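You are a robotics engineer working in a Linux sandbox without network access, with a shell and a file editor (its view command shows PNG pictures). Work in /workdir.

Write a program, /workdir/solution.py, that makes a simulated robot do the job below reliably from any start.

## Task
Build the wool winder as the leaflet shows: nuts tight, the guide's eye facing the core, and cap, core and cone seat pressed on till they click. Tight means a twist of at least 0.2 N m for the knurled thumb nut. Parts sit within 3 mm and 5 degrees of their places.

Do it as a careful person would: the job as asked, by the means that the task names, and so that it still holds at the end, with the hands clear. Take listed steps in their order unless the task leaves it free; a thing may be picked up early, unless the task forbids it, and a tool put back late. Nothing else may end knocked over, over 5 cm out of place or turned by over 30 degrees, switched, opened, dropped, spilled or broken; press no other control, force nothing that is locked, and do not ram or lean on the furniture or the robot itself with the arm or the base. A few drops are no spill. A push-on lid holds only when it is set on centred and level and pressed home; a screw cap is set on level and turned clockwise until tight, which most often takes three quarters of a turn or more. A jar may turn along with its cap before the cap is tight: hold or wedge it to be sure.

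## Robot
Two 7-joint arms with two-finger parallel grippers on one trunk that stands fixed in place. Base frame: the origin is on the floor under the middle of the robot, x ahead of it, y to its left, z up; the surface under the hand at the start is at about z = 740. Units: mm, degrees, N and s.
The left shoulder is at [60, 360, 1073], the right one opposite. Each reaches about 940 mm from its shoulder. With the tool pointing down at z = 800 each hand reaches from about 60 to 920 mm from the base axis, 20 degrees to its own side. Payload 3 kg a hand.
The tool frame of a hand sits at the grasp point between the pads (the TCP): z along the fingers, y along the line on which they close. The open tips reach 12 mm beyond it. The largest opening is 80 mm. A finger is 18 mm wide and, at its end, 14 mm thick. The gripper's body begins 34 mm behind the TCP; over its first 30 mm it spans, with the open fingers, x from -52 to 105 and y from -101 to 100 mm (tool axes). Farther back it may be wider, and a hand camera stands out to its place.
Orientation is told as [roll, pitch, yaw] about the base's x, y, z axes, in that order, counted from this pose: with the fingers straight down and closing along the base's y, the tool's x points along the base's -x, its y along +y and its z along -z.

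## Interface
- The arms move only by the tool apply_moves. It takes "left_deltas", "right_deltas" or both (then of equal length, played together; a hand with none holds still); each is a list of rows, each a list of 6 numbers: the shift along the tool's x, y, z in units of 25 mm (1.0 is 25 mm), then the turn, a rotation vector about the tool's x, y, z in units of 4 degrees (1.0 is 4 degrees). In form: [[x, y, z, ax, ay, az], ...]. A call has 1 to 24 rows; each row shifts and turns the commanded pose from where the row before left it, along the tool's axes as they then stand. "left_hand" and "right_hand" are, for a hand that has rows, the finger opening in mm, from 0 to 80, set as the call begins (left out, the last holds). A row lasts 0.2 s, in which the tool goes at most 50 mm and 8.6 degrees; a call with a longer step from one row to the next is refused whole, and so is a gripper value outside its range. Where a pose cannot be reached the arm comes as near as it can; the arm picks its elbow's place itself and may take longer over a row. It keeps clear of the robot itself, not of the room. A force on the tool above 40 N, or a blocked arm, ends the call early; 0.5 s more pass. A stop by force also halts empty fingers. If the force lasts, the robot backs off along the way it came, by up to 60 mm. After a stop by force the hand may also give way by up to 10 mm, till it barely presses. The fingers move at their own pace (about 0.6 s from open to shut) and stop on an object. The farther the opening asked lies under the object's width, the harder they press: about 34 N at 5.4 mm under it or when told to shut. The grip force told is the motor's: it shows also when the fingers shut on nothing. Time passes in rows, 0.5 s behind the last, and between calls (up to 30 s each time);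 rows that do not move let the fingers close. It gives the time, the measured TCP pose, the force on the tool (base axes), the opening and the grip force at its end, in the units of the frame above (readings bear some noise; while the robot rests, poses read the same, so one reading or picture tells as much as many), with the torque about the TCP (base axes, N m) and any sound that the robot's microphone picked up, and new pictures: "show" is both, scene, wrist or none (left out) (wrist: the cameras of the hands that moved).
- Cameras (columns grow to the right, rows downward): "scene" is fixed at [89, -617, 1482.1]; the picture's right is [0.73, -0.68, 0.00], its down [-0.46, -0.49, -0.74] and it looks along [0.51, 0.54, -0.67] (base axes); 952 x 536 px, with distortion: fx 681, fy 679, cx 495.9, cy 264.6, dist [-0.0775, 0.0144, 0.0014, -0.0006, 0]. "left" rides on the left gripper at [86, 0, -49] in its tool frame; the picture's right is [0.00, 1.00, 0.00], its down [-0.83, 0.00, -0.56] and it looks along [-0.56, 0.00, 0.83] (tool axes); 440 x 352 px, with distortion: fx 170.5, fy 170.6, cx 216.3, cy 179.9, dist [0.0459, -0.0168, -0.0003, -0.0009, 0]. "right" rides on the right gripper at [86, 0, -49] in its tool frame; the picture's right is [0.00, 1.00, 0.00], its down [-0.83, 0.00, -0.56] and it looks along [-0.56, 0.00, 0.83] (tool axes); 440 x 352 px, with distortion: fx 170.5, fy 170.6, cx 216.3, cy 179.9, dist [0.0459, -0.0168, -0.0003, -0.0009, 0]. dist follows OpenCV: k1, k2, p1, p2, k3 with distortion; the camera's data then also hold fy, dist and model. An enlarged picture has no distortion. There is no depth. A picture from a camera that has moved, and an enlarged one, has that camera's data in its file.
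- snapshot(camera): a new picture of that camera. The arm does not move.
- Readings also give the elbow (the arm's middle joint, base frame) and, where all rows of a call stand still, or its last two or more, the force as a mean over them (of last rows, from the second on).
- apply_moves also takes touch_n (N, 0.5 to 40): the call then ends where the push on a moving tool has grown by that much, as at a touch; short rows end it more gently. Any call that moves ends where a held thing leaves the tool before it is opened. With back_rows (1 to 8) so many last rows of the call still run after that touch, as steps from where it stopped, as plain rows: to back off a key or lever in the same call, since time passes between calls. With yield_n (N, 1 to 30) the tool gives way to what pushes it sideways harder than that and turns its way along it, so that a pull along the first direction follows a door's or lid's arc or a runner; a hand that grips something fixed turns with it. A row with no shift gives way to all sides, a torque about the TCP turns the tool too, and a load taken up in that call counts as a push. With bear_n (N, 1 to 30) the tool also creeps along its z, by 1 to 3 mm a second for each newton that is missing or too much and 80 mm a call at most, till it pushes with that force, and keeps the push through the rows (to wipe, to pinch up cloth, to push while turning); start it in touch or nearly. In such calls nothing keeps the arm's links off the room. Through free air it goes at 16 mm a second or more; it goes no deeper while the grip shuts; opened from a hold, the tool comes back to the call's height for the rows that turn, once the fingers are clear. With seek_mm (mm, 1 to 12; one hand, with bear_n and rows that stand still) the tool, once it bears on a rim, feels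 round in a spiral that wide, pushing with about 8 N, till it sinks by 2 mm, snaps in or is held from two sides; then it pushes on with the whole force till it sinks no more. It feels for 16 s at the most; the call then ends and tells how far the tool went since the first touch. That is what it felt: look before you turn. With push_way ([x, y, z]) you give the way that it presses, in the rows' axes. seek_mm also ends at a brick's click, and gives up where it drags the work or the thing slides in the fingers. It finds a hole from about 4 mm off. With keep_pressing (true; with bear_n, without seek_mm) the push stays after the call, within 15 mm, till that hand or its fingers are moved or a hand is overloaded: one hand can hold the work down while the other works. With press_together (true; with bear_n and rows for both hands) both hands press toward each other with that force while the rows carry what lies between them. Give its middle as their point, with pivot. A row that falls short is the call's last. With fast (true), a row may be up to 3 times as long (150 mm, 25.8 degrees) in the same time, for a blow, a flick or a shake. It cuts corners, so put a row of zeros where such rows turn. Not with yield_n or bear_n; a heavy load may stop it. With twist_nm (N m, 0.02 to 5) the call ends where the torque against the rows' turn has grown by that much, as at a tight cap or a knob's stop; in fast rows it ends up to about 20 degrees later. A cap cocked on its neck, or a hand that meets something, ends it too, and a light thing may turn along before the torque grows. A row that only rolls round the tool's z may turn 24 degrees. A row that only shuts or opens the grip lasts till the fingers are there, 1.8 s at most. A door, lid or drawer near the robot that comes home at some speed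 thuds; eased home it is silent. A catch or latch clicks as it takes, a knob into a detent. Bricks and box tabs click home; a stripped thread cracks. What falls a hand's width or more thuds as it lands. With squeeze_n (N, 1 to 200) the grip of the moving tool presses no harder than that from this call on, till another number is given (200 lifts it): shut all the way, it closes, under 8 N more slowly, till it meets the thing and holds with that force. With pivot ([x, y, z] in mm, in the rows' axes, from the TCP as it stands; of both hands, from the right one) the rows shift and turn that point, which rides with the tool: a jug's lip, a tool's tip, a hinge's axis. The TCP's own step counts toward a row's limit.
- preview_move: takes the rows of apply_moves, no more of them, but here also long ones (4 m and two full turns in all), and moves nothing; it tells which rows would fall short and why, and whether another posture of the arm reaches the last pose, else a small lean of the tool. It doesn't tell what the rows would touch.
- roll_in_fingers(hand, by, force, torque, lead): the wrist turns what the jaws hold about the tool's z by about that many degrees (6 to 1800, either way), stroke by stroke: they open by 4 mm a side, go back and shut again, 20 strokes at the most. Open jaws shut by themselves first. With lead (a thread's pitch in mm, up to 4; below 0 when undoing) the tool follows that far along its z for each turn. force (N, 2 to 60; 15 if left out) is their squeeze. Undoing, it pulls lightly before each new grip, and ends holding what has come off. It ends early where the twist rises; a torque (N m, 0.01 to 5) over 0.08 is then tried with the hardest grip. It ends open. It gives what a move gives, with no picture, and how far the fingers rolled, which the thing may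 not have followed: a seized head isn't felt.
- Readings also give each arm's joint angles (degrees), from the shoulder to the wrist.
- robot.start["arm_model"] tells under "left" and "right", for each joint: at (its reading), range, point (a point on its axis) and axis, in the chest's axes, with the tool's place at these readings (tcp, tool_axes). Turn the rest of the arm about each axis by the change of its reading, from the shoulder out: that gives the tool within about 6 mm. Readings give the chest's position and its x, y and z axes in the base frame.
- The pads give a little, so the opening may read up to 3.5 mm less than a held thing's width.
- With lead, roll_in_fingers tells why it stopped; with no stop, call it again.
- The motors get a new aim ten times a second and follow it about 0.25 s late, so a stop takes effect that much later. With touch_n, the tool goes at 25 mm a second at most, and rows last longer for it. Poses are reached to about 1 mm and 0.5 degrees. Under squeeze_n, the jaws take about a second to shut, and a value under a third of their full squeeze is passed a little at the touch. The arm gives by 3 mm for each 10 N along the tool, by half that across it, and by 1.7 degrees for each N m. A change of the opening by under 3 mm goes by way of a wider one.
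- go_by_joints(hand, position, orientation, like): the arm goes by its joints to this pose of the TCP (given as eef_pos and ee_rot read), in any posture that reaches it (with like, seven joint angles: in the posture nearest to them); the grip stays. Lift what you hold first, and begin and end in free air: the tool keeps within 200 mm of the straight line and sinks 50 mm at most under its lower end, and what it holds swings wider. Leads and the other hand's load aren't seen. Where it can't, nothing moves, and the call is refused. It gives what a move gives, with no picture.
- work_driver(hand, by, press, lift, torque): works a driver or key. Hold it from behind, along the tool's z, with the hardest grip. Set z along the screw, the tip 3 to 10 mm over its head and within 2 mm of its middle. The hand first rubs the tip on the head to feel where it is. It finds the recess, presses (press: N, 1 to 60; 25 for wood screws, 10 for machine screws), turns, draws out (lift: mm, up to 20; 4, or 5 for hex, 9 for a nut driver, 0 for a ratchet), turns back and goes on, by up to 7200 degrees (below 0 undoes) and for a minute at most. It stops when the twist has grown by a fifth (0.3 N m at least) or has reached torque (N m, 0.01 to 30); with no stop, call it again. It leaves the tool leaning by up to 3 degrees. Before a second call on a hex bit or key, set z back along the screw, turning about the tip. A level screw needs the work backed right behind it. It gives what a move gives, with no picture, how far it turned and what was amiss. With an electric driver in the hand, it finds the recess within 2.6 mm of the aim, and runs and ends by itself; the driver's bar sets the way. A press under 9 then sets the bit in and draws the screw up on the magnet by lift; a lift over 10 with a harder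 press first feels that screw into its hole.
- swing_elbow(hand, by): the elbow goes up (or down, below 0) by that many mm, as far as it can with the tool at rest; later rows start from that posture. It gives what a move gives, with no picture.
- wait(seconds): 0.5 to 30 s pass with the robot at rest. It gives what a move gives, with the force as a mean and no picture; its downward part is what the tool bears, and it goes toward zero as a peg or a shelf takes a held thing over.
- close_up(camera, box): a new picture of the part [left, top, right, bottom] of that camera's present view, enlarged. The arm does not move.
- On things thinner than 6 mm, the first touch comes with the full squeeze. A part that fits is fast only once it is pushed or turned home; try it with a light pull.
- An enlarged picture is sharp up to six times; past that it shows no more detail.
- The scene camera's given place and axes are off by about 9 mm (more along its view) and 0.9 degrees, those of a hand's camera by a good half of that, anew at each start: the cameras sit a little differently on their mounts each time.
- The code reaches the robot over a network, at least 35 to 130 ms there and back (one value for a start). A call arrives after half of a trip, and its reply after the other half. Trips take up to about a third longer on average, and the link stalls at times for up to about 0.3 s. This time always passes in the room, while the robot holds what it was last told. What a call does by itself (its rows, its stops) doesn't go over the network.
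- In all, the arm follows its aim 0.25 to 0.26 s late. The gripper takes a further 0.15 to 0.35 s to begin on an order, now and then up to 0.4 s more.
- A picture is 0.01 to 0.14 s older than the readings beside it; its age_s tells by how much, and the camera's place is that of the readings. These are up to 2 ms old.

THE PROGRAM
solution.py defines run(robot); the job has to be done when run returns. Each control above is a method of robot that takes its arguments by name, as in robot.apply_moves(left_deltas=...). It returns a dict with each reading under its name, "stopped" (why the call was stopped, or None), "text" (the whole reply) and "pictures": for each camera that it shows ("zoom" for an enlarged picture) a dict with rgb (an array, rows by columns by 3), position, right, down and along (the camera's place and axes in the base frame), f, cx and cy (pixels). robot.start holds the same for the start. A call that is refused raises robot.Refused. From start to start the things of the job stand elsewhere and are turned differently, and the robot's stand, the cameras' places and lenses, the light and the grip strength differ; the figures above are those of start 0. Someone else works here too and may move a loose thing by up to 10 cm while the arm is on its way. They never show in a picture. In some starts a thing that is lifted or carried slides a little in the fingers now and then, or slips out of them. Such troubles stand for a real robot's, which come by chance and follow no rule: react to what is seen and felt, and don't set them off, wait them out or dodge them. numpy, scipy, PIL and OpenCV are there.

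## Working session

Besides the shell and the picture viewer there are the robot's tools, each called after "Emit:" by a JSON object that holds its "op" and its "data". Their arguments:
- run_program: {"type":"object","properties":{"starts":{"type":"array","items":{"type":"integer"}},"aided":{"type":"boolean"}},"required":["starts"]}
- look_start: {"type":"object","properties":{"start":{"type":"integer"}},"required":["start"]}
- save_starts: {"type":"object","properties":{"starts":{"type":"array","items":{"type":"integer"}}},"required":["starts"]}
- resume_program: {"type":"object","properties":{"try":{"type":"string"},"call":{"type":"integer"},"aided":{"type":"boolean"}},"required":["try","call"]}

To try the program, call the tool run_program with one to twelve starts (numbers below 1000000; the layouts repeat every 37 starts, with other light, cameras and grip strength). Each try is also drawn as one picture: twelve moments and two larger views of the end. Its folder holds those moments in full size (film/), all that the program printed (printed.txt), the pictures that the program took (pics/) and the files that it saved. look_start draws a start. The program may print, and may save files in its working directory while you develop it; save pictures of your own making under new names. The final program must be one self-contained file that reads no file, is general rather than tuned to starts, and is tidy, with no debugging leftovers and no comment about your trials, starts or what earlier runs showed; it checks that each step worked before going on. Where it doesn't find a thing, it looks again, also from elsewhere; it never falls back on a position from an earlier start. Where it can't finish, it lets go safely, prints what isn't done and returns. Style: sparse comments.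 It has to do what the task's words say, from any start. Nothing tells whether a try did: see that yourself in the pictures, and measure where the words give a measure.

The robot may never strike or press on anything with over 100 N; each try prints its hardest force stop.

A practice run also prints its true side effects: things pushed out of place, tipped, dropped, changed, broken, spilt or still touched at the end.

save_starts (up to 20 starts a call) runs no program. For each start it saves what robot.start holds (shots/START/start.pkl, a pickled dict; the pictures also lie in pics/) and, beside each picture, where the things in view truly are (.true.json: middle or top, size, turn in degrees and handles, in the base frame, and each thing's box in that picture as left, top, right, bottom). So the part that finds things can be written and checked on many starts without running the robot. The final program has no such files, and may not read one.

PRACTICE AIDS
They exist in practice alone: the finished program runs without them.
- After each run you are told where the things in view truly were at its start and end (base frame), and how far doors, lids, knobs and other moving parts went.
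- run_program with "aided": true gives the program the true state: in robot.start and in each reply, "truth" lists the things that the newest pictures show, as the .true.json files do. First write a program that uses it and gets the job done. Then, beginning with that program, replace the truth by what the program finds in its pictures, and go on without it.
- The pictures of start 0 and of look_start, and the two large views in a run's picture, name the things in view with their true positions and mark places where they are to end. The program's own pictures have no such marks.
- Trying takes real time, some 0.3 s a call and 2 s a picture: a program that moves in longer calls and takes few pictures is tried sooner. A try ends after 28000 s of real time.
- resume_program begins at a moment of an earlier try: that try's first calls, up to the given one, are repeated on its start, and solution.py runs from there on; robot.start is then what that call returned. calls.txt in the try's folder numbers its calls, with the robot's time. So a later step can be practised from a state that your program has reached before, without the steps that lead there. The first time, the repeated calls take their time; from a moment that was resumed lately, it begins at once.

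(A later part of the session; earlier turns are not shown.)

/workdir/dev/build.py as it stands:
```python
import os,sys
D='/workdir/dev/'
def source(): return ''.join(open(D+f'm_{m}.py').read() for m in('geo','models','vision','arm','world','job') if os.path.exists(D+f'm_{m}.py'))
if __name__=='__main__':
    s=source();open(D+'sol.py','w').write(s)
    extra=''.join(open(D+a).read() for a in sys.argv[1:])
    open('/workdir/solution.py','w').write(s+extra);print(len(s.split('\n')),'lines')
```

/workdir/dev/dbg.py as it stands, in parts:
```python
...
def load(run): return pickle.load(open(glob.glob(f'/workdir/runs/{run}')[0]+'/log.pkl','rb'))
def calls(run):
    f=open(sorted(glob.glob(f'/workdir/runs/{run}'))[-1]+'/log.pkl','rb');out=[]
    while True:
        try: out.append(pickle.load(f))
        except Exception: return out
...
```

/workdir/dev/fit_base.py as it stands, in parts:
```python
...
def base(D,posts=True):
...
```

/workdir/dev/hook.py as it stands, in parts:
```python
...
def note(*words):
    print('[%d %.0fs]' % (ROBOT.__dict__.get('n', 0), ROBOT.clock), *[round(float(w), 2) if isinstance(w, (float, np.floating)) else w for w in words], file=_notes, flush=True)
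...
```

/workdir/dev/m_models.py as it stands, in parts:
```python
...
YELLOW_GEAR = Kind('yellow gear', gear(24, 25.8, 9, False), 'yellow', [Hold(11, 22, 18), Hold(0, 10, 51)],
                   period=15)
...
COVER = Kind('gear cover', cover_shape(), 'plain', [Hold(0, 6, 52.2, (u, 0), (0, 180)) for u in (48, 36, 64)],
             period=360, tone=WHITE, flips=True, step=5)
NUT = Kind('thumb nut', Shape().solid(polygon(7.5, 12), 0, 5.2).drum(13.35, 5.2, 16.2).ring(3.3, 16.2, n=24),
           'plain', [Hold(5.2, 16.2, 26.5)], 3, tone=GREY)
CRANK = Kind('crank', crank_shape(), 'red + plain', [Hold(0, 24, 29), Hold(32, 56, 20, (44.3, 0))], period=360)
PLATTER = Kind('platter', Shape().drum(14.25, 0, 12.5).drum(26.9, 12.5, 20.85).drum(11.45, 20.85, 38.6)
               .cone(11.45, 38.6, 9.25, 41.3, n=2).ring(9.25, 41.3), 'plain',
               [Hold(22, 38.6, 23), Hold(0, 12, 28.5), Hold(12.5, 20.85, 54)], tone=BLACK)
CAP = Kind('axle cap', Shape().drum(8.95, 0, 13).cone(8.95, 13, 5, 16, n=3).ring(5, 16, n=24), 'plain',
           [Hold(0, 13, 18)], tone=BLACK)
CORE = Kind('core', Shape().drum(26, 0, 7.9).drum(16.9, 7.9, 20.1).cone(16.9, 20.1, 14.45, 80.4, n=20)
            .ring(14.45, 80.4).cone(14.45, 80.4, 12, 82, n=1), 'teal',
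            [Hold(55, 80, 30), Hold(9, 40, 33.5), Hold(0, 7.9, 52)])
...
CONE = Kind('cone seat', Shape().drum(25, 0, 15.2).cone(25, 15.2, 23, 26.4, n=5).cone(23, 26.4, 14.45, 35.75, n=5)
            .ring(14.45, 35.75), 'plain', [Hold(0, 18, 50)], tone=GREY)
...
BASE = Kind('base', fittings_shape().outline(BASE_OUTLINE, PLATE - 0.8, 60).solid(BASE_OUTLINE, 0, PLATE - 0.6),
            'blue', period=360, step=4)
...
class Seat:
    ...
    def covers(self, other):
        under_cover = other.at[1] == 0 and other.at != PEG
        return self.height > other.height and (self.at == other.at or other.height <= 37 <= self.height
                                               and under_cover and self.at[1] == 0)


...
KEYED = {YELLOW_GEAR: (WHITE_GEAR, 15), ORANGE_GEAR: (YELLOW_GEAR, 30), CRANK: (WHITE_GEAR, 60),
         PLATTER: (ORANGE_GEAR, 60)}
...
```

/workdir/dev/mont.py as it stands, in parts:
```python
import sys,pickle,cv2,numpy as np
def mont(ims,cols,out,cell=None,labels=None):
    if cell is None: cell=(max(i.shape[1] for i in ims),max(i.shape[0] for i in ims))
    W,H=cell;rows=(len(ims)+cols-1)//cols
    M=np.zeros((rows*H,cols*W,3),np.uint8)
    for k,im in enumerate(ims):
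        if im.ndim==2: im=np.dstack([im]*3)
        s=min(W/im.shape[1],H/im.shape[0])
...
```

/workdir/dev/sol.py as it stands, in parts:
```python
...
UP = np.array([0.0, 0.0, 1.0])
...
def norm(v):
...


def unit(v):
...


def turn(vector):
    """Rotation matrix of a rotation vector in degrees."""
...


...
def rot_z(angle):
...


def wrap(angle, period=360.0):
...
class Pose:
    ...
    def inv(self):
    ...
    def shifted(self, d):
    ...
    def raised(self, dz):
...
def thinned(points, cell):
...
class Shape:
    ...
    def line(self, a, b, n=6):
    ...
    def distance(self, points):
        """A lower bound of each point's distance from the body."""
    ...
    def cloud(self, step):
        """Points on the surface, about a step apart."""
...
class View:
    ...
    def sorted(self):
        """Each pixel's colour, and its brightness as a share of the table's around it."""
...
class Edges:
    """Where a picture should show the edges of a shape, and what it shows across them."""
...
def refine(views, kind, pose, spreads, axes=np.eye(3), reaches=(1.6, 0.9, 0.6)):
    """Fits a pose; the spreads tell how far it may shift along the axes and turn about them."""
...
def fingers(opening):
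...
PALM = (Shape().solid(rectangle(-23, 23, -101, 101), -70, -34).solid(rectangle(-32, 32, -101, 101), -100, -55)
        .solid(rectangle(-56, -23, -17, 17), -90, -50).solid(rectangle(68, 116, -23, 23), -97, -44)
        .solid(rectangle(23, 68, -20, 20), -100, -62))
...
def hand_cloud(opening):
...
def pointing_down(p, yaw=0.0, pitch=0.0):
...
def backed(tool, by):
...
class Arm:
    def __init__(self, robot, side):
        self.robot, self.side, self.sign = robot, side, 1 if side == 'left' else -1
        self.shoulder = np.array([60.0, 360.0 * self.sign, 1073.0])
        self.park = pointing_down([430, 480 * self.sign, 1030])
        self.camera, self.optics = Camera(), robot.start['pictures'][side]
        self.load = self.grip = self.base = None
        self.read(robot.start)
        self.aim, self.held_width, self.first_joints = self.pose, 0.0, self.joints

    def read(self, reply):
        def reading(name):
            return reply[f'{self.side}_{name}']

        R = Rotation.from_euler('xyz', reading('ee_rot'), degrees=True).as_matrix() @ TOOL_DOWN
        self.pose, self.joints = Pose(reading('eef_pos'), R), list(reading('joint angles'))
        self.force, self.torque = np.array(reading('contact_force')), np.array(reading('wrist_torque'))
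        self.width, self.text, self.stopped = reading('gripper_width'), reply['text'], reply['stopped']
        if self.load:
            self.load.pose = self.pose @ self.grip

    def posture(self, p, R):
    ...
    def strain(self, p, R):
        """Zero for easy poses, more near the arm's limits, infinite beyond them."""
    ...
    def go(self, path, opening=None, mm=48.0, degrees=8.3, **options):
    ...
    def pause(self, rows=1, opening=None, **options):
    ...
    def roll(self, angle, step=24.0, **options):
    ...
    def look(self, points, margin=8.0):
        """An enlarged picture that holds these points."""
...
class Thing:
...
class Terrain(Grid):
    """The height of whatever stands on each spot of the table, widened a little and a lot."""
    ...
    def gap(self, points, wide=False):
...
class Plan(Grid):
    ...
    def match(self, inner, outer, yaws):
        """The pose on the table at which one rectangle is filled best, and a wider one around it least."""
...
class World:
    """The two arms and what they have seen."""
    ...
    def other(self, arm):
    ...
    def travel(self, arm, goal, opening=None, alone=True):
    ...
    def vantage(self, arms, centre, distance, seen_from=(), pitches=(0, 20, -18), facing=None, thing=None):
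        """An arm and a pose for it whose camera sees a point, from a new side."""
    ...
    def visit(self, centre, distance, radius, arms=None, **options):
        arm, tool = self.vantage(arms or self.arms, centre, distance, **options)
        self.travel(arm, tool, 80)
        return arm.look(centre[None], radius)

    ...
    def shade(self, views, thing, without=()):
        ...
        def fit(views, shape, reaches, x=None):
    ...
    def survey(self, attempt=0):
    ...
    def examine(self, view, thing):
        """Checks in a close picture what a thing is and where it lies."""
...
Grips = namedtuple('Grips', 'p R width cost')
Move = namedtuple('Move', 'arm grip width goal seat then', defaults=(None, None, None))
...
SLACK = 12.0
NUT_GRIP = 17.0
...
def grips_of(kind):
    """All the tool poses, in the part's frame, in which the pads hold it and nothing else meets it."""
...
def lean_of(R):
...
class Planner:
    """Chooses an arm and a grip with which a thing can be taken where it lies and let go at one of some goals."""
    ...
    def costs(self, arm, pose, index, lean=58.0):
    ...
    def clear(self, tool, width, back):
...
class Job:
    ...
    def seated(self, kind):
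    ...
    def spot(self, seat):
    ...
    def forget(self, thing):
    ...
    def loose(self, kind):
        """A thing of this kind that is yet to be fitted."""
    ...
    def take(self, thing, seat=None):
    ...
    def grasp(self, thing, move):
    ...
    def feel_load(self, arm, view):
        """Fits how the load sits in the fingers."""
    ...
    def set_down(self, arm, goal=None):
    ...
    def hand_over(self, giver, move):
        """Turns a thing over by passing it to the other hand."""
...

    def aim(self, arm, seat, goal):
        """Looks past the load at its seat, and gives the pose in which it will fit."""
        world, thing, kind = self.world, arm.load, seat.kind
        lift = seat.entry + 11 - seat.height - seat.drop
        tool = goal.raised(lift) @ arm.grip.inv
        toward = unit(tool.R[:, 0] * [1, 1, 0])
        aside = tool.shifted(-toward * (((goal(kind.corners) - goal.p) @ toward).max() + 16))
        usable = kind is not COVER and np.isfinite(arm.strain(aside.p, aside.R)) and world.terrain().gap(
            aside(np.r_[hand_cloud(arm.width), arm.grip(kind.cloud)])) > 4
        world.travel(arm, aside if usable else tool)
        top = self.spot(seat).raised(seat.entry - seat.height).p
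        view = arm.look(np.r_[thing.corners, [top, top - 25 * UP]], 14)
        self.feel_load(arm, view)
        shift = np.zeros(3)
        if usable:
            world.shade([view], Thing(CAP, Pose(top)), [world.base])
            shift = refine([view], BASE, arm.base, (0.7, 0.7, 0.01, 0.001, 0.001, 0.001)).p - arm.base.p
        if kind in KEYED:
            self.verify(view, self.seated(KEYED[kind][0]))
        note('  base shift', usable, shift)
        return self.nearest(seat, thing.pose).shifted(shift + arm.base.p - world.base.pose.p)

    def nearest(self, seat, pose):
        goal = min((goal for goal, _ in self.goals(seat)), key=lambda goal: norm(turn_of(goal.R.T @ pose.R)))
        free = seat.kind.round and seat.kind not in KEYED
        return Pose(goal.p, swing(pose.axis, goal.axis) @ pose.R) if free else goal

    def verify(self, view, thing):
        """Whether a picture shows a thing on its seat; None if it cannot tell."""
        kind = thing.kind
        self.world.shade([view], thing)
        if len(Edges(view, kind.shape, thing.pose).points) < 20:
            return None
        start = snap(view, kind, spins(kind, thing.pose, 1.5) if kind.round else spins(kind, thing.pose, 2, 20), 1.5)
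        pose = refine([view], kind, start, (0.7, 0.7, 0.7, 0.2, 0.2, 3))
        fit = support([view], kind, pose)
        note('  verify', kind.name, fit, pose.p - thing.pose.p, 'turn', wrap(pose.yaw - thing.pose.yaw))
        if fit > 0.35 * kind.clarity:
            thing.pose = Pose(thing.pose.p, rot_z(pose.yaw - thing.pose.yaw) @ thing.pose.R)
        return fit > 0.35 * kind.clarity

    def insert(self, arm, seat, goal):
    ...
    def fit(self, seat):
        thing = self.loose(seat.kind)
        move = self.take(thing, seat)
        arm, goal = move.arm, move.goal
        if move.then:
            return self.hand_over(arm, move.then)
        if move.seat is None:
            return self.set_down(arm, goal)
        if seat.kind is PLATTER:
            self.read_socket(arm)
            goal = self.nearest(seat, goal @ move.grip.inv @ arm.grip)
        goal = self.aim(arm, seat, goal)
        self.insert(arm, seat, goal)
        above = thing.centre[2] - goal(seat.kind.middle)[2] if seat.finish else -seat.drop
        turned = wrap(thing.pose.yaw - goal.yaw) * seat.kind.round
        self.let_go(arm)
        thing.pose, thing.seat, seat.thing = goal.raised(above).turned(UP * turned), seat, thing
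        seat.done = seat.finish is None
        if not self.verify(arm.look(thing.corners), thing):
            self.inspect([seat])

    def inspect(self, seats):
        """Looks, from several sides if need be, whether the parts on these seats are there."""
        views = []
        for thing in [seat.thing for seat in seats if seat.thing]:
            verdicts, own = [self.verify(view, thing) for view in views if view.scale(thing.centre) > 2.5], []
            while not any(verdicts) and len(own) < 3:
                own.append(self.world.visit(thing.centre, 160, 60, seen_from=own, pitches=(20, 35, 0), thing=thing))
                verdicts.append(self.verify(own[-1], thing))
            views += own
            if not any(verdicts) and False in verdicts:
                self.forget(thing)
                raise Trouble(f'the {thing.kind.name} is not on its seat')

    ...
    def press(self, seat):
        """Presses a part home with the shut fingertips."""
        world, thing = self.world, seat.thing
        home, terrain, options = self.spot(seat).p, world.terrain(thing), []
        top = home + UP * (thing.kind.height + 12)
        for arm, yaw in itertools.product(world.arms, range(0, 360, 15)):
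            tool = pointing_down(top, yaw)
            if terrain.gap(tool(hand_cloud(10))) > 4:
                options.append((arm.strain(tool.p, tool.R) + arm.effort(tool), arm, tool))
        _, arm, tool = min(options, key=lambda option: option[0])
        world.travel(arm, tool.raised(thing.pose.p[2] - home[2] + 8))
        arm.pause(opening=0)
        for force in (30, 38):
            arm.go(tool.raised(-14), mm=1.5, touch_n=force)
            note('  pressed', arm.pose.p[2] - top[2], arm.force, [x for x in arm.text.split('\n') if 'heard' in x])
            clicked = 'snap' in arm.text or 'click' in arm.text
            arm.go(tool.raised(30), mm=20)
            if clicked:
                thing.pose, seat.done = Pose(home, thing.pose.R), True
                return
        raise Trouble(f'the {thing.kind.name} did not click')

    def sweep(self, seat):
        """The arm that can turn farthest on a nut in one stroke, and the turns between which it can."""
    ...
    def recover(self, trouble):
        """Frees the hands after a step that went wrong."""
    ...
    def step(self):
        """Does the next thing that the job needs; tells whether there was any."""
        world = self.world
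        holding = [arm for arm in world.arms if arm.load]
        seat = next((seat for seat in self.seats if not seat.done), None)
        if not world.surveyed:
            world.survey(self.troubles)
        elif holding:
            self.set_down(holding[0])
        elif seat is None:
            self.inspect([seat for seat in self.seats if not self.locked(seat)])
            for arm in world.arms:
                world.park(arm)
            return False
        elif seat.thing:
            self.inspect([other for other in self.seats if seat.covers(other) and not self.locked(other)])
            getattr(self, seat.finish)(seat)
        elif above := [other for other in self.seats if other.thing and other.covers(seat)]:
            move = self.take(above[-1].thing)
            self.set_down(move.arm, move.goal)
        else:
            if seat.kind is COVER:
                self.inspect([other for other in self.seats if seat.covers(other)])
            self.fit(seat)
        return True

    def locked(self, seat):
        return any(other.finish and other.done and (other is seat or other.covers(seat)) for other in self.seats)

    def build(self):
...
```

```bash
cd /workdir; sed -i 's/np.float64(\([-0-9]*\)[.0-9]*)/\1/g' runs/015*/notes.txt; grep -n "" runs/015_start15/notes.txt | sed -n '/== fit gear cover/,$p' | cut -d: -f2- | cut -c1-210 | tail -48; echo; sed -n '/== screw/,$p' runs/015_start17/notes.txt | grep -v "stroke 300" | cut -c1-200 | tail -75
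```

```text
[109 192s] == fit gear cover
[111 196s] examine gear cover [('gear cover', 0.93)] [-1.38  0.16  0.16]
[111 196s] grasp left gear cover tcp in part [48.  0. 10.] lean 0.0 roll (653, -87) q7 -74.7
[114 201s]   shut 51.8 error [-0.01  0.27  0.54] force [0.  0.3 0.2]
[116 205s]   load [0.8, 0.74] [ 0.67 -0.38 -0.73] [ 0.04 -0.32  0.09]
[116 205s]   base shift False [0. 0. 0.]
[120 209s]   lowered 21.95 force [-0.2 -0.3  0.1] off [0.07 0.73]
[121 213s]   sought 0.66 force [-0.2  0.   0.6] off [-0.24  0.07] clock: 212.6
[124 215s]   verify gear cover 0.84 [-0.    0.24  0.39] turn -0.11
[124 215s] == fit thumb nut
[126 220s] examine thumb nut [('thumb nut', 0.8), ('tension disc', 0.54)] [-0.69  0.6   0.  ]
[126 220s] grasp left thumb nut tcp in part [ 0.  -0.  17.2] lean 16.0 roll (687, -149) q7 -129.9
[129 224s]   shut 26.0 error [ 0.25  0.4  -0.37] force [-0.3  0.6  1. ]
[131 228s]   load [0.71, 0.65] [-0.49  0.32  0.64] [0.24 1.21 0.07]
[135 232s] set down thumb nut 0.04 [460.59 201.03 748.14]
[137 235s] == fit thumb nut
[140 242s] examine thumb nut [('thumb nut', 0.82), ('tension disc', 0.38)] [-0.29  0.9   0.07]
[140 242s] grasp left thumb nut tcp in part [ 0.  -0.  17.2] lean 8.0 roll (689, -13) q7 -8.2
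[143 246s]   shut 25.6 error [-0.61 -0.44 -2.57] force [0.2 0.4 0.3]
[145 251s]   load [0.81, 0.75] [-0.11 -0.27 -0.64] [-0.07 -0.02  0.01]
[148 254s] set down thumb nut 0.63 [ 460.15 -100.21  748.73]
[150 256s] == fit thumb nut
[152 258s] examine thumb nut [('thumb nut', 0.76)] [ 0.22 -0.04  0.02]
[152 258s] grasp left thumb nut tcp in part [ 0.   0.  15.2] lean 0.0 roll (533, -11) q7 2.9
[155 262s]   shut 25.6 error [-1.06  0.84 -1.32] force [ 0.1 -1.2  0.5]
[157 266s]   load [0.78, 0.72] [ 0.34 -0.48 -0.17] [-0.1  -0.24  0.  ]
[157 266s]   base shift True [-0.66 -0.17  0.  ]
[161 271s]   lowered 5.93 force [ 1.2 -1.  -0.3] off [ 0.19 -0.28]
[164 274s]   verify thumb nut 0.76 [ 0.53 -0.36  0.09] turn -0.0
[166 276s]   verify white gear 0.68 [ 0.27 -1.07  0.11] turn 0.02
[171 288s]   verify yellow gear 0.28 [ 0.77 -0.23  0.08] turn 0.67
[173 292s] TROUBLE the yellow gear is not on its seat [('left', array([ 426.8,  480.2, 1029.4]), None), ('right', array([670.8,  35.6, 850.8]), None)]
[176 300s] examine thumb nut [('thumb nut', 0.76)] [ 0.35 -0.28  0.  ]
[176 300s] grasp left thumb nut tcp in part [ 0.   0.  15.2] lean 0.0 roll (561, -11) q7 -5.5
[179 304s]   shut 25.5 error [-0.06  0.73 -3.69] force [ 0.3  1.7 -0.4]
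[180 305s] TROUBLE the left arm did not get through [('left', array([671.3, 155. , 804.1]), 'stopped in row 3 (left hand): the force on the tool passed its limit at 40 N (the readings are from after the stop); 
[180 305s] TROUBLE there is no place for the thumb nut [('left', array([671.3, 155. , 804.1]), 'stopped in row 3 (left hand): the force on the tool passed its limit at 40 N (the readings are from after the stop
[180 305s] TROUBLE there is no place for the thumb nut [('left', array([671.3, 155. , 804.1]), 'stopped in row 3 (left hand): the force on the tool passed its limit at 40 N (the readings are from after the stop
[180 305s] TROUBLE there is no place for the thumb nut [('left', array([671.3, 155. , 804.1]), 'stopped in row 3 (left hand): the force on the tool passed its limit at 40 N (the readings are from after the stop
[180 305s] TROUBLE there is no place for the thumb nut [('left', array([671.3, 155. , 804.1]), 'stopped in row 3 (left hand): the force on the tool passed its limit at 40 N (the readings are from after the stop
[180 305s] TROUBLE there is no place for the thumb nut [('left', array([671.3, 155. , 804.1]), 'stopped in row 3 (left hand): the force on the tool passed its limit at 40 N (the readings are from after the stop

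[287 545s] == fit crank
[289 552s] examine crank [('crank', 0.73)] [ 0.02 -0.09  0.18]
[289 552s] grasp right crank tcp in part [-0. -0. 22.] lean 9.05 roll (681, -45) q7 -58.2
[292 556s]   shut 28.0 error [-0.22  1.04  0.14] force [1.1 0.8 0.4]
[294 560s]   load [0.65, 0.59] [ 1.57  0.5  -0.98] [-0.01  0.76 -0.62]
[294 560s]   verify white gear 0.56 [ 0.18  0.22 -0.01] turn 0.02
[294 560s]   base shift True [ 0.17 -0.59  0.  ]
[298 567s]   lowered 0.85 force [-1.  -0.3  1. ] off [-0.08 -0.16]
[301 569s]   verify crank 0.63 [0.22 0.11 0.18] turn 0.19
[301 569s] == fit platter
[303 572s] examine platter [('platter', 0.69)] [0.47 0.38 0.09]
[303 572s] grasp right platter tcp in part [ 0.  0. 35.] lean 0.0 roll (389, 39) q7 13.5
[306 577s]   shut 22.1 error [ 0.65 -0.35 -0.7 ] force [ 0.1  0.2 -0.1]
[308 577s] meeting [ 430.   -100.    863.34] [-0.08  0.99 -0.12] [-0.44  0.07  0.89] [429.19  26.31 863.18] [-0.08 -0.99 -0.12] [-0.55  0.14 -0.82]
[311 586s] socket 0.67 0.85 0.29 [-0.26 -0.26 -0.04]
[315 596s]   load [0.63, 0.57] [-0.11  0.48 -0.2 ] [0.13 0.57 0.  ]
[315 596s]   verify orange gear 0.74 [ 1.23  0.18 -0.16] turn -0.65
[315 596s]   base shift True [ 0.08 -0.4   0.  ]
[319 600s]   lowered 12.37 force [ 0.6 -1.2 -0.1] off [0.41 0.66]
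[320 604s]   sought 0.26 force [ 0.3 -0.8  1.5] off [-0.8   0.49] clock: 604.5
[323 607s]   verify platter 0.68 [-0.4   0.7   0.32] turn 0.0
[323 607s] == fit axle cap
[326 616s] examine axle cap [('spacer', 0.23), ('axle cap', 0.56), ('tension spring', 0.21)] [-1.76 -0.67  0.03]
[326 616s] grasp left axle cap tcp in part [ 0.  0. 16.] lean 0.0 roll (659, -136) q7 -154.9
[329 621s]   shut 17.1 error [ 0.69  2.5  -3.5 ] force [-0.4  0.8  0.9]
[331 623s]   load [0.59, 0.53] [ 1.28 -0.15 -0.63] [ 0.04 -0.78 -0.  ]
[331 623s]   base shift False [0. 0. 0.]
[334 627s]   lowered 2.27 force [0.8 0.2 0.2] off [0.64 0.07]
[337 629s]   verify axle cap 0.73 [ 0.55 -0.21  0.25] turn -0.0
[339 632s]   verify crank 0.8 [-1.58 -0.54  0.24] turn -1.39
[339 632s] == press axle cap
[342 640s]   pressed 0.83 [-0.6  0.5  2.7] ['heard: snap']
[343 640s] == fit core
[346 649s] examine core [('core', 0.73)] [ 0.22  0.11 -0.04]
[346 649s] grasp right core tcp in part [ 0.  0. 77.] lean 0.0 roll (612, -12) q7 -24.8
[349 654s]   shut 28.8 error [-0.02 -0.06 -1.75] force [-0.2  0.5  0.1]
[351 657s]   load [0.71, 0.65] [-0.21  0.01 -0.29] [ 0.05 -0.03  0.  ]
[351 657s]   base shift True [-0.05  0.03  0.  ]
[355 662s]   lowered 0.8 force [ 0.1 -0.8  3.2] off [-0.53  0.18]
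[358 664s]   verify core 0.82 [-0.66 -0.03 -0.42] turn -0.0
[360 667s]   verify platter 0.94 [-0.98  0.44  0.13] turn -0.0
[360 667s] == press core
[363 674s]   pressed 0.44 [-2.8 -2.5 26.3] []
[366 682s]   pressed 0.54 [-3.2 -1.  25.2] []
[367 684s] TROUBLE the core did not click [('left', array([ 430.6,  481.4, 1030. ]), None), ('right', array([619.7, -45.5, 932. ]), None)]
[369 686s]   verify platter 0.95 [-0.32  0.42  0.12] turn -0.0
[369 686s] == press core
[372 693s]   pressed 0.34 [-2.7 -0.8 25.2] []
[375 701s]   pressed 0.24 [-4.6 -1.5 27.4] []
[376 703s] TROUBLE the core did not click [('left', array([ 430.6,  481.4, 1030. ]), None), ('right', array([621.8, -46.4, 930.6]), None)]
[378 705s]   verify platter 0.96 [-0.52  0.33  0.06] turn -0.0
[378 705s] == press core
[381 712s]   pressed 0.44 [-3.5 -0.8 24.9] []
[384 721s]   pressed 0.34 [-3.1 -1.3 25.6] []
[385 722s] TROUBLE the core did not click [('left', array([ 430.6,  481.4, 1030. ]), None), ('right', array([621.4, -45.8, 930.6]), None)]
[387 724s]   verify platter 0.96 [-0.16  0.61  0.09] turn -0.0
[387 724s] == press core
[390 731s]   pressed 0.34 [-3.5 -1.4 25.4] []
[393 740s]   pressed 0.54 [-1.8 -2.5 24.2] []
[394 741s] TROUBLE the core did not click [('left', array([ 430.6,  481.4, 1030. ]), None), ('right', array([621.5, -47.6, 932.2]), None)]
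[396 743s]   verify platter 0.95 [-0.25  0.59  0.07] turn -0.0
[396 743s] == press core
[399 750s]   pressed 0.34 [-3.3 -2.3 27.6] []
[402 758s]   pressed 0.24 [-3.1 -1.9 27.2] []
[403 759s] TROUBLE the core did not click [('left', array([ 430.6,  481.4, 1030. ]), None), ('right', array([621.5, -44.9, 930. ]), None)]
[405 762s]   verify platter 0.96 [-0.14  0.31  0.11] turn -0.0
[405 762s] == press core
[408 769s]   pressed 0.24 [-2.1 -0.7 25.6] []
[411 777s]   pressed 0.34 [-3.5 -0.9 26.2] []
[412 778s] TROUBLE the core did not click [('left', array([ 430.6,  481.4, 1030. ]), None), ('right', array([621. , -47.1, 932.2]), None)]
[414 781s]   verify platter 0.93 [0.28 0.33 0.06] turn -0.0
[414 781s] == press core
[417 788s]   pressed 0.34 [-2.6 -1.  28. ] []
[420 796s]   pressed 0.34 [-4.1 -2.2 27.5] []
[421 798s] TROUBLE the core did not click [('left', array([ 430.6,  481.4, 1030. ]), None), ('right', array([621.1, -45.4, 930.6]), None)]
```

```bash
cd /workdir/dev; python - <<'E'
from dbg import *
L=calls('015_start17')
for i,(n,k,r) in enumerate(L):
    h=[x for x in r['text'].split('\n') if 'heard' in x]
    if h: print(i,h,r['clock'],r['right_eef_pos'],r['stopped'])
for i in (355,363): print(i,{a:b for a,b in L[i][1].items() if 'delta' not in a},len(L[i][1]['right_deltas']),L[i][2]['text'][:900],'\n')
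E
cd ..; sed -n '/== fit gear cover/,/== fit crank/p' runs/015_start17/notes.txt | grep -v "stroke 300" | cut -c1-160; grep -B8 "== fit gear cover" runs/015_start17/notes.txt | cut -c1-100;grep -B8 "== fit gear cover" runs/015_start15/notes.txt | cut -c1-100
```

```text
342 ['heard: snap'] 639.5 [429.1, -479.2, 1028.7] stopped in row 17 (left hand): the force on the tool changed by as much as was asked; the commanded pose now lies on the row's line, as far along as the tool got
355 ['heard: snap'] 661.7 [621.2, -45.3, 882.7] None
355 {'touch_n': 7.0} 7 clock: 661.7
left_eef_pos: [431.4, 480.8, 1029.7]
left_ee_rot: [0.0, 0.1, -0.3]
left_contact_force: [1.3, 0.2, 0.1]
left_wrist_torque: [-0.01, -0.01, 0.01]
left_gripper_width: 0.0
left_grip_force: 25.6
left_joint angles: [-81.9, -48.4, 58.8, 147.3, 43.0, 69.5, -52.6]
left_elbow: [99.7, 147.6, 1312.8]
right_eef_pos: [621.2, -45.3, 882.7]
right_ee_rot: [-0.1, 0.0, 45.0]
right_contact_force: [0.1, -0.8, 3.2]
right_wrist_torque: [-0.07, 0.08, -0.01]
right_gripper_width: 28.8
right_grip_force: 34.8
right_joint angles: [51.2, 32.2, -23.9, 105.6, 17.4, 45.8, -26.7]
right_elbow: [231.4, -201.9, 1298.4]
right joints allow a turn about the tool's z of: [160.0, -220.0]
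chest position: [-0.1, -0.1, 1073.1]
chest axes: [[1.0, 0.0, 0.0001], [0.0, 1.0, 0.0], [-0.0001, 0.0, 1.0]]
heard: snap 

363 {'touch_n': 30} 16 clock: 674.0
left_eef_pos: [430.4, 481.0, 1030.2]
left_ee_rot: [0.0, 0.0, -0.3]
left_contact_force: [0.1, -0.5, 0.1]
left_wrist_torque: [0.03, 0.01, 0.01]
left_gripper_width: 0.0
left_grip_force: 25.1
left_joint angles: [-81.8, -48.3, 58.7, 147.3, 42.9, 69.5, -52.6]
left_elbow: [104.1, 144.8, 1316.1]
right_eef_pos: [622.4, -44.8, 901.5]
right_ee_rot: [-0.4, -0.2, 44.9]
right_contact_force: [-2.8, -2.5, 26.3]
right_wrist_torque: [-0.12, 0.24, -0.02]
right_gripper_width: 0.0
right_grip_force: 27.6
right_joint angles: [51.5, 30.5, -24.3, 105.2, 16.0, 47.5, -25.6]
right_elbow: [227.2, -206.7, 1307.4]
right joints allow a turn about the tool's z of: [160.0, -220.0]
chest position: [-0.7, -0.1, 1073.0]
chest axes: [[1.0, 0.0, 0.0006], [0.0, 1.0, 0.0], [-0.0006, 0.0, 1.0]] 

[109 209s] == fit gear cover
[111 213s] examine gear cover [('gear cover', 0.92)] [-0.29 -0.43  0.15]
[111 213s] grasp left gear cover tcp in part [48.  0. 10.] lean 0.0 roll (581, -69) q7 -54.7
[114 218s]   shut 51.6 error [-0.18  0.1  -0.49] force [0.  0.4 0.2]
[116 221s]   load [0.79, 0.73] [ 0.46 -0.62 -1.05] [ 0.11 -0.18  0.02]
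[116 221s]   base shift False [0. 0. 0.]
[118 225s]   lowered 0.5 force [-1.1  1.4  3. ] off [ 0.78 -0.39]
[121 228s]   verify gear cover 0.78 [ 0.55 -0.85  0.48] turn -0.01
[121 228s] == fit thumb nut
[123 231s] examine thumb nut [('thumb nut', 0.81), ('tension disc', 0.43)] [-0.1  -0.51  0.02]
[123 231s] grasp left thumb nut tcp in part [ 0.   0.  15.2] lean 0.0 roll (640, -34) q7 -23.7
[126 236s]   shut 25.9 error [ 1.01  0.24 -0.39] force [-0.8 -1.4 -0.4]
[128 238s]   load [0.67, 0.61] [-0.46 -0.54 -0.56] [-0.16 -0.34  0.  ]
[128 238s]   base shift True [-0.26  0.36 -0.  ]
[132 243s]   lowered 6.37 force [0.5 0.9 0. ] off [ 0.5  -1.07]
[135 246s]   verify thumb nut 0.63 [ 0.73 -0.65 -0.2 ] turn -0.0
[137 250s]   verify white gear 0.65 [-0.38 -0.07  0.62] turn 0.0
[145 272s]   verify orange gear 0.76 [ 0.34 -0.7  -0.09] turn -0.3
[145 272s]   verify orange gear 0.76 [ 0.5   0.09 -0.67] turn 1.47
[145 272s]   verify orange gear 0.78 [ 0.03 -0.93  0.11] turn -0.36
[159 304s]   verify gear cover 0.85 [0.54 0.29 0.37] turn -0.02
[159 304s]   verify gear cover 0.75 [ 0.37 -0.4   0.12] turn 0.12
[159 304s]   verify gear cover 0.89 [ 1.64 -0.67  0.07] turn -0.11
[159 304s]   verify gear cover 0.79 [ 0.64 -1.35  0.19] turn -0.02
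[159 304s]   verify gear cover 0.83 [ 0.87 -1.09  0.22] turn 0.27
[159 304s]   verify gear cover 0.79 [ 1.7  -1.05  0.04] turn -0.09
[159 304s]   verify gear cover 0.78 [0.38 0.06 0.41] turn -0.04
[159 304s]   verify gear cover 0.85 [ 0.81 -0.42  0.39] turn 0.05
[159 304s] == screw thumb nut
[159 304s] screw right -124 300 [-0.26  0.36  6.37]
[196 385s]   stroke 301.1 z 43.8 w 25.8 [-3.6 -3.5 -0.3] [-0.03  0.01 -0.01] None
[201 394s]   stroke 65.7 z 43.6 w 26.1 [-1.4  0.7  0.2] [-0.06 -0.04  0.  ] stopped in row 5 (right hand): the torque grew by the amount asked; the commanded po
[206 411s]   tighten 39.5 [-1.1  3.9  0. ] [-0.15  0.02  0.4 ] None
[208 413s]   torque 40.8 40.7 [-4.6  0.1  2.1] [-0.09 -0.02  0.2 ]
[210 415s]   torque 41.5 41.4 [-2.   1.6 -0.3] [-0.08  0.04  0.35]
[213 418s]   verify thumb nut 0.78 [ 0.97 -0.24 -0.71] turn 0.0
[213 418s] == fit thumb nut
[215 421s] examine thumb nut [('thumb nut', 0.66), ('tension disc', 0.49)] [ 0.91  0.04 -0.01]
[215 421s] grasp right thumb nut tcp in part [ 0.   0.  15.2] lean 0.0 roll (399, -138) q7 -140.6
[218 426s]   shut 26.0 error [-0.97  0.11 -0.34] force [ 0.5  1.1 -0.3]
[220 428s]   load [0.68, 0.62] [-0.37 -0.55 -0.05] [-0.11  0.13 -0.  ]
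[220 428s]   base shift True [-0.13  0.11  0.  ]
[224 432s]   lowered 6.27 force [ 0.6  0.1 -0.3] off [-0.08  0.  ]
[227 435s]   verify thumb nut 0.72 [-0.15 -0.41 -0.36] turn 0.0
[227 435s] == screw thumb nut
[227 435s] screw right -140 300 [0.85 1.02 6.14]
[267 513s]   stroke 67.8 z 42.8 w 26.0 [-1.4  1.3  1.1] [-0.07  0.01 -0.01] stopped in row 5 (right hand): the torque grew by the amount asked; the commanded po
[272 531s]   tighten 34.8 [-0.2  0.3  1. ] [ 0.15 -0.01 -0.1 ] stopped in row 13 (right hand): the torque grew by the amount asked; the commanded pose is now th
[274 533s]   torque 35.1 35.5 [-0.5 -0.3  0.2] [0.27 0.01 0.04]
[276 535s]   torque 35.8 36.2 [1.9 0.9 0.3] [0.19 0.02 0.21]
[278 537s]   torque 36.6 36.9 [-1.7 -0.7  1.2] [-0.09 -0.03  0.13]
[280 539s]   torque 37.3 37.6 [ 1.   0.1 -0.5] [ 0.25 -0.01  0.15]
[282 540s]   torque 38.0 38.3 [-0.4  0.5  1.8] [-0.24  0.03  0.23]
[284 542s]   torque 38.7 39.0 [-0.7  0.3 -0.2] [ 0.28 -0.05  0.12]
[287 545s]   verify thumb nut 0.77 [ 0.64  0.68 -0.22] turn 0.0
[287 545s] == fit crank
[101 197s]   lowered 28.42 force [-0.1 -0.4  0.2] off [ 1.05 -1.06]
[102 201s]   sought 0.52 force [-0.9  0.2  1.2] off [ 0.16 -0.5 ] clock: 201.3
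[105 204s]   verify spacer 0.6 [ 0.43 -0.45  0.07] turn -0.0
[107 207s]   verify white gear 0.82 [-0.28  0.03  0.69] turn 0.03
[107 207s]   verify yellow gear 0.83 [-0.15  0.02  0.34] turn -0.16
[109 209s]   verify orange gear 0.7 [-0.04  0.12  0.26] turn -0.1
[109 209s]   verify spacer 0.72 [0.09 1.09 0.1 ] turn 0.0
[109 209s]   verify spacer 0.62 [-0.02 -0.09 -0.07] turn 0.0
[109 209s] == fit gear cover
[100 180s]   base shift True [ 0.11  0.81 -0.  ]
[102 184s]   lowered 0.14 force [-1.6 -3.4  2.2] off [-0.04 -0.67]
[105 187s]   verify spacer 0.61 [-0.34 -0.27 -0.38] turn 0.0
[107 189s]   verify white gear 0.76 [ 0.29 -0.16  0.34] turn 0.25
[107 189s]   verify yellow gear 0.76 [-0.23  0.2   0.03] turn -0.11
[109 192s]   verify orange gear 0.77 [ 0.6  -0.43  0.11] turn -0.13
[109 192s]   verify spacer 0.84 [0.65 0.04 0.02] turn 0.0
[109 192s]   verify spacer 0.67 [ 0.05 -0.36 -0.07] turn 0.0
[109 192s] == fit gear cover
```

```bash
cd /workdir; ls pics start0/pics runs/002_start1/pics 2>/dev/null | head -40 | tr '\n' ' '; ls /tmp/*.png
```

```text
pics:  runs/002_start1/pics: 000_left.json 000_left.png 000_right.json 000_right.png 000_scene.json 000_scene.png  start0/pics: 000_left.json 000_left.png 000_right.json 000_right.png 000_scene.json 000_scene.png /tmp/a.png
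/tmp/b.png
/tmp/m0.png
/tmp/m1.png
```

```bash
cd /workdir/dev; python - <<'E'
from dbg import *
import re
for run in ('014_start15','014_start17','015_start17'):
    L=calls(run);notes=open(f'/workdir/runs/{run}/notes.txt').read().split('\n')
    for i,l in enumerate(notes):
        if re.match(r'\[\d+ \d+s\] screw',l):
            side=l.split()[3];n0=int(l[1:].split()[0]);j=i+1;tot=0;last=0
            while 'verify' not in notes[j]:
                t=notes[j].split()
                if t[2]=='stroke':tot+=float(t[3]);light=float(t[3])
                else:last=float(t[3])
                j+=1
            n1=int(notes[j][1:].split()[0])
            at=np.array(L[n0+5][2][side+'_eef_pos'])
            def nut(n):
                while n>0:
                    for t in L[n][2].get('truth') or []:
                        if 'nut' in t['name'] and norm(np.array(t['centre'][:2])-at[:2])<6 and t['centre'][2]<805: return t['yaw'],t['centre'][2]
                    n-=1
                return None,None
            a,b=nut(n0),nut(n1)
            print(run,side,'light total',round(tot),'last light',light,'hard',last,'true',a,b,'slip',None if a[0] is None else round(wrap(tot+last-(a[0]-b[0]))))
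E
grep -n -i "torque\|tight" /workdir/runs/00[4-9]*/printed.txt /workdir/runs/01[0-1]*/printed.txt | cut -c1-220 | head -30
```

```text
014_start15 left light total 2166 last light 62.9 hard 21.6 true (-136.0, 797.0) (-156.0, 791.0) slip 8
014_start15 left light total 2155 last light 52.8 hard 19.5 true (None, None) (None, None) slip None
014_start17 left light total 2160 last light 57.3 hard 20.1 true (132.0, 797.0) (109.0, 791.0) slip -3
014_start17 left light total 2165 last light 60.3 hard 20.5 true (144.0, 797.0) (123.0, 791.0) slip 4
015_start17 right light total 2170 last light 65.7 hard 41.5 true (132.0, 797.0) (98.0, 791.0) slip 17
015_start17 right light total 2171 last light 67.8 hard 38.7 true (143.0, 797.0) (113.0, 791.0) slip 20
/workdir/runs/004_start2/printed.txt:6:left_wrist_torque: [0.05, 0.03, 0.02]
/workdir/runs/004_start2/printed.txt:14:right_wrist_torque: [0.04, -0.03, -0.02]
/workdir/runs/009_start2/printed.txt:43:roll t=338 p=[671.8 255.2  59. ] F=[-0.3  0.4  1.2] T=[-0.02 -0.03 -0.01] w=40.5 g=0.0 fingers rolled: 467.0 | strokes: 5 | stopped: the twist at the wrist rose to the torque asked
```

```bash
cd /workdir/dev; export OMP_NUM_THREADS=1 OPENBLAS_NUM_THREADS=1; cat > ed.py <<'E'
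def sub(s,a,b,new):
    assert s.count(a)==1,(a,s.count(a))
    i=s.index(a);j=s.index(b,i+1) if b else len(s)
    return s[:i]+new+s[j:]
def rep(s,a,b):
    assert s.count(a)==1,(a,s.count(a));return s.replace(a,b)
class F:
    def __init__(s,n): s.n=f'/workdir/dev/m_{n}.py';s.s=open(s.n).read()
    def rep(s,a,b): s.s=rep(s.s,a,b);return s
    def sub(s,a,b,new): s.s=sub(s.s,a,b,new);return s
    def __enter__(s): return s
    def __exit__(s,e,*a):
        if e is None: open(s.n,'w').write(s.s)
E
python - <<'E'
from ed import F
with F('arm') as f:
    f.rep("        self.load = self.grip = self.base = None\n","        self.load = self.grip = self.base = None\n        self.clicks = 0\n")
    f.rep("        if self.load:\n            self.load.pose = self.pose @ self.grip\n","        self.clicks += any(line.startswith('heard') and ('snap' in line or 'click' in line) for line in self.text.split('\\n'))\n        if self.load:\n            self.load.pose = self.pose @ self.grip\n")
with F('world') as f:
    f.rep("arm, tool = self.vantage(arms or self.arms, centre, distance, **options)","arm, tool = self.vantage(arms or [arm for arm in self.arms if not arm.load], centre, distance, **options)")
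with F('job') as f:
    f.sub("    def aim(self, arm, seat, goal):","    def nearest(",'''    def aim(self, arm, seat, goal, check=True):
        """Looks past the load at its seat and the parts there, and gives the pose in which it will fit."""
        world, thing, kind = self.world, arm.load, seat.kind
        tool = goal.raised(seat.entry + 11 - seat.height - seat.drop) @ arm.grip.inv
        way, spare = (world.base.pose.R[:, 1], 50) if kind is COVER else (unit(tool.R[:, 0] * [1, 1, 0]), 16)
        aside = tool.shifted(-way * (((goal(kind.corners) - goal.p) @ way).max() + spare))
        usable = np.isfinite(arm.strain(aside.p, aside.R)) and world.terrain().gap(
            aside(np.r_[hand_cloud(arm.width), arm.grip(kind.cloud)])) > 4
        world.travel(arm, aside if usable else tool)
        beneath = [other for other in self.seats if other.thing and not self.locked(other) and seat.covers(other)
                   and (kind is COVER or other.at == seat.at)]
        top = self.spot(seat).raised(seat.entry - seat.height).p
        view = arm.look(np.r_[thing.corners, [top, top - 25 * UP] + [other.thing.centre for other in beneath]], 14)
        self.feel_load(arm, view)
        shift = np.zeros(3)
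        if usable:
            world.shade([view], Thing(CAP, Pose(top)), [world.base])
            shift = refine([view], BASE, arm.base, (0.7, 0.7, 0.01, 0.001, 0.001, 0.001)).p - arm.base.p
        note('  base shift', usable, shift)
        if kind in KEYED:
            self.verify(view, self.seated(KEYED[kind][0]))
        doubtful = [other for other in beneath if check and self.verify(view, other.thing) is False]
        if doubtful:
            self.inspect(doubtful)
            return self.aim(arm, seat, goal, False)
        return self.nearest(seat, thing.pose).shifted(shift + arm.base.p - world.base.pose.p)

''')
    f.rep('''        self.world.shade([view], thing)
        if len(Edges(view, kind.shape, thing.pose).points) < 20:
            return None
''','''        view.blockers = []
        whole = len(Edges(view, kind.shape, thing.pose).points)
        self.world.shade([view], thing)
        if len(Edges(view, kind.shape, thing.pose).points) < max(20, 0.3 * whole):
            return None
''')
    f.rep("while not any(verdicts) and len(own) < 3:","while not any(verdicts) and len(own) < (3 if False in verdicts else 1):")
    f.rep('''        self.insert(arm, seat, goal)
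''','''        clicks = arm.clicks
        self.insert(arm, seat, goal)
''')
    f.rep("seat.done = seat.finish is None","seat.done = seat.finish is None or seat.finish == 'press' and arm.clicks > clicks")
    f.rep('''        arm.pause(opening=0)
        for force in (30, 38):''','''        arm.pause(opening=0)
        clicks = arm.clicks
        for force in (30, 38):''')
    f.rep('''            clicked = 'snap' in arm.text or 'click' in arm.text
''','').rep("            if clicked:","            if arm.clicks > clicks:")
    f.rep('''            self.inspect([other for other in self.seats if seat.covers(other) and not self.locked(other)])
''','')
    f.rep('''            if seat.kind is COVER:
                self.inspect([other for other in self.seats if seat.covers(other)])
''','')
    f.rep("self.inspect([seat for seat in self.seats if not self.locked(seat)])","self.inspect([seat for seat in self.seats if not self.locked(seat)])")
    f.rep("other.finish and other.done and (other is seat","(other.finish == 'screw' and other.thing or other.finish and other.done)\n                   and (other is seat")
E
cat > exp1.py <<'E'
import os
_start=int(os.getcwd().split('start')[-1])
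def _flip(job,thing):
    "turns an upright part over, by the hand-over in reverse"
    w=job.world;kind=thing.kind;pl=Planner(w,thing)
    import __main__
    g=grips_of(kind);flipped=Grips(*[x[lean_of(g.R)>170] for x in g])
    real=lean_of
    move=None
    for arm in sorted(w.arms,key=lambda a:norm(a.shoulder-thing.centre))[:1]:
        cost=pl.costs(arm,thing.pose,slice(None))[0]+g.cost
        for i in cost.argsort()[:300:3]:
            first=Pose(g.p[i],g.R[i]);cloud=first(thinned(hand_cloud(g.width[i]),5));cloud=cloud[np.linalg.norm(cloud,axis=1)<150]
            if not pl.clear(thing.pose@first,g.width[i],40):continue
            for k in flipped.cost.argsort()[:200]:
                second=Pose(flipped.p[k],flipped.R[k]);wd=flipped.width[k]
                if all(b.distance(second.inv(cloud)).min()>2.2 for b in (fingers(wd),fingers(wd+SLACK),PALM)):
                    move=Move(arm,first.inv,g.width[i],then=Move(w.other(arm),second.inv,wd));break
            if move:break
    w.travel(move.arm,backed(thing.pose@move.grip.inv,42),60)
    w.examine(move.arm.look(thing.corners,13),thing)
    job.grasp(thing,move)
    rests=kind.rests;kind.rests=[turn([180,0,0])]
    try: job.hand_over(move.arm,move.then)
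    finally: kind.rests=rests
    job.forget(thing)
def _torques(job,seat):
    arm,yaw,span=job.sweep(seat);w=job.world
    tool=pointing_down(seat.thing.pose.p+UP*NUT_GRIP,yaw-20)
    w.travel(arm,tool.raised(25),40);arm.go(tool,mm=5,touch_n=10)
    arm.pause(opening=0,squeeze_n=200)
    def show(tag):
        r=ROBOT.close_up(camera=arm.side,box=[150,200,300,320])
        t=[t['yaw'] for t in r.get('truth') or [] if 'nut' in t['name'] and norm(np.array(t['centre'])-seat.thing.centre)<8]
        note(tag,arm.pose.yaw,t,arm.torque,arm.force,arm.stopped and arm.stopped[:60],[x for x in arm.text.split('\n') if 'heard' in x])
    show('start');arm.roll(-20,2);show('undo')
    for k in range(12):
        arm.roll(6,1.0);show('turn')
    arm.pause(opening=40);arm.go(backed(arm.pose,42),mm=20)
def _run(robot):
    job=Job(robot);w=job.world;w.survey()
    if _start in (3,18):
        for kind in ((CAP,CORE,NUT) if _start==3 else (CONE,YELLOW_GEAR,PLATTER)):
            seat=next(s for s in job.seats if s.kind is kind)
            try:
                note('FLIP',kind.name);th=job.loose(kind);th.kind=kind;_flip(job,th)
                for _ in range(3):
                    th=job.loose(kind);note('found',th.kind.name,th.centre,th.pose.axis)
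                    job.goals=lambda seat:[(Pose([2000,0,0]),0)]
                    m=job.take(th,seat);note('axis',th.pose.axis)
                    if m.then: job.hand_over(m.arm,m.then);break
                    job.set_down(m.arm,m.goal);break
            except Trouble as e:
                note('TROUBLE',e,[(a.side,a.pose.p,a.stopped) for a in w.arms]);job.recover(e)
                for a in w.arms:
                    if a.load: job.set_down(a)
        return
    for s in job.seats[:12]:
        s.done=True
        s.thing=Thing(s.kind,job.spot(s)@Pose(R=rot_z(180*(s.kind is CRANK))));s.thing.seat=s
    terrain=World.terrain
    def fake(self,*without):
        held=[a.load for a in self.arms]
        return Terrain([t for t in self.things+[s.thing for s in job.seats[:12]] if t not in held and t not in without])
    World.terrain=fake
    job.build()
    if _start==17:_torques(job,job.seats[15])
E
python build.py hook.py exp1.py
```

```text
1999 lines
```

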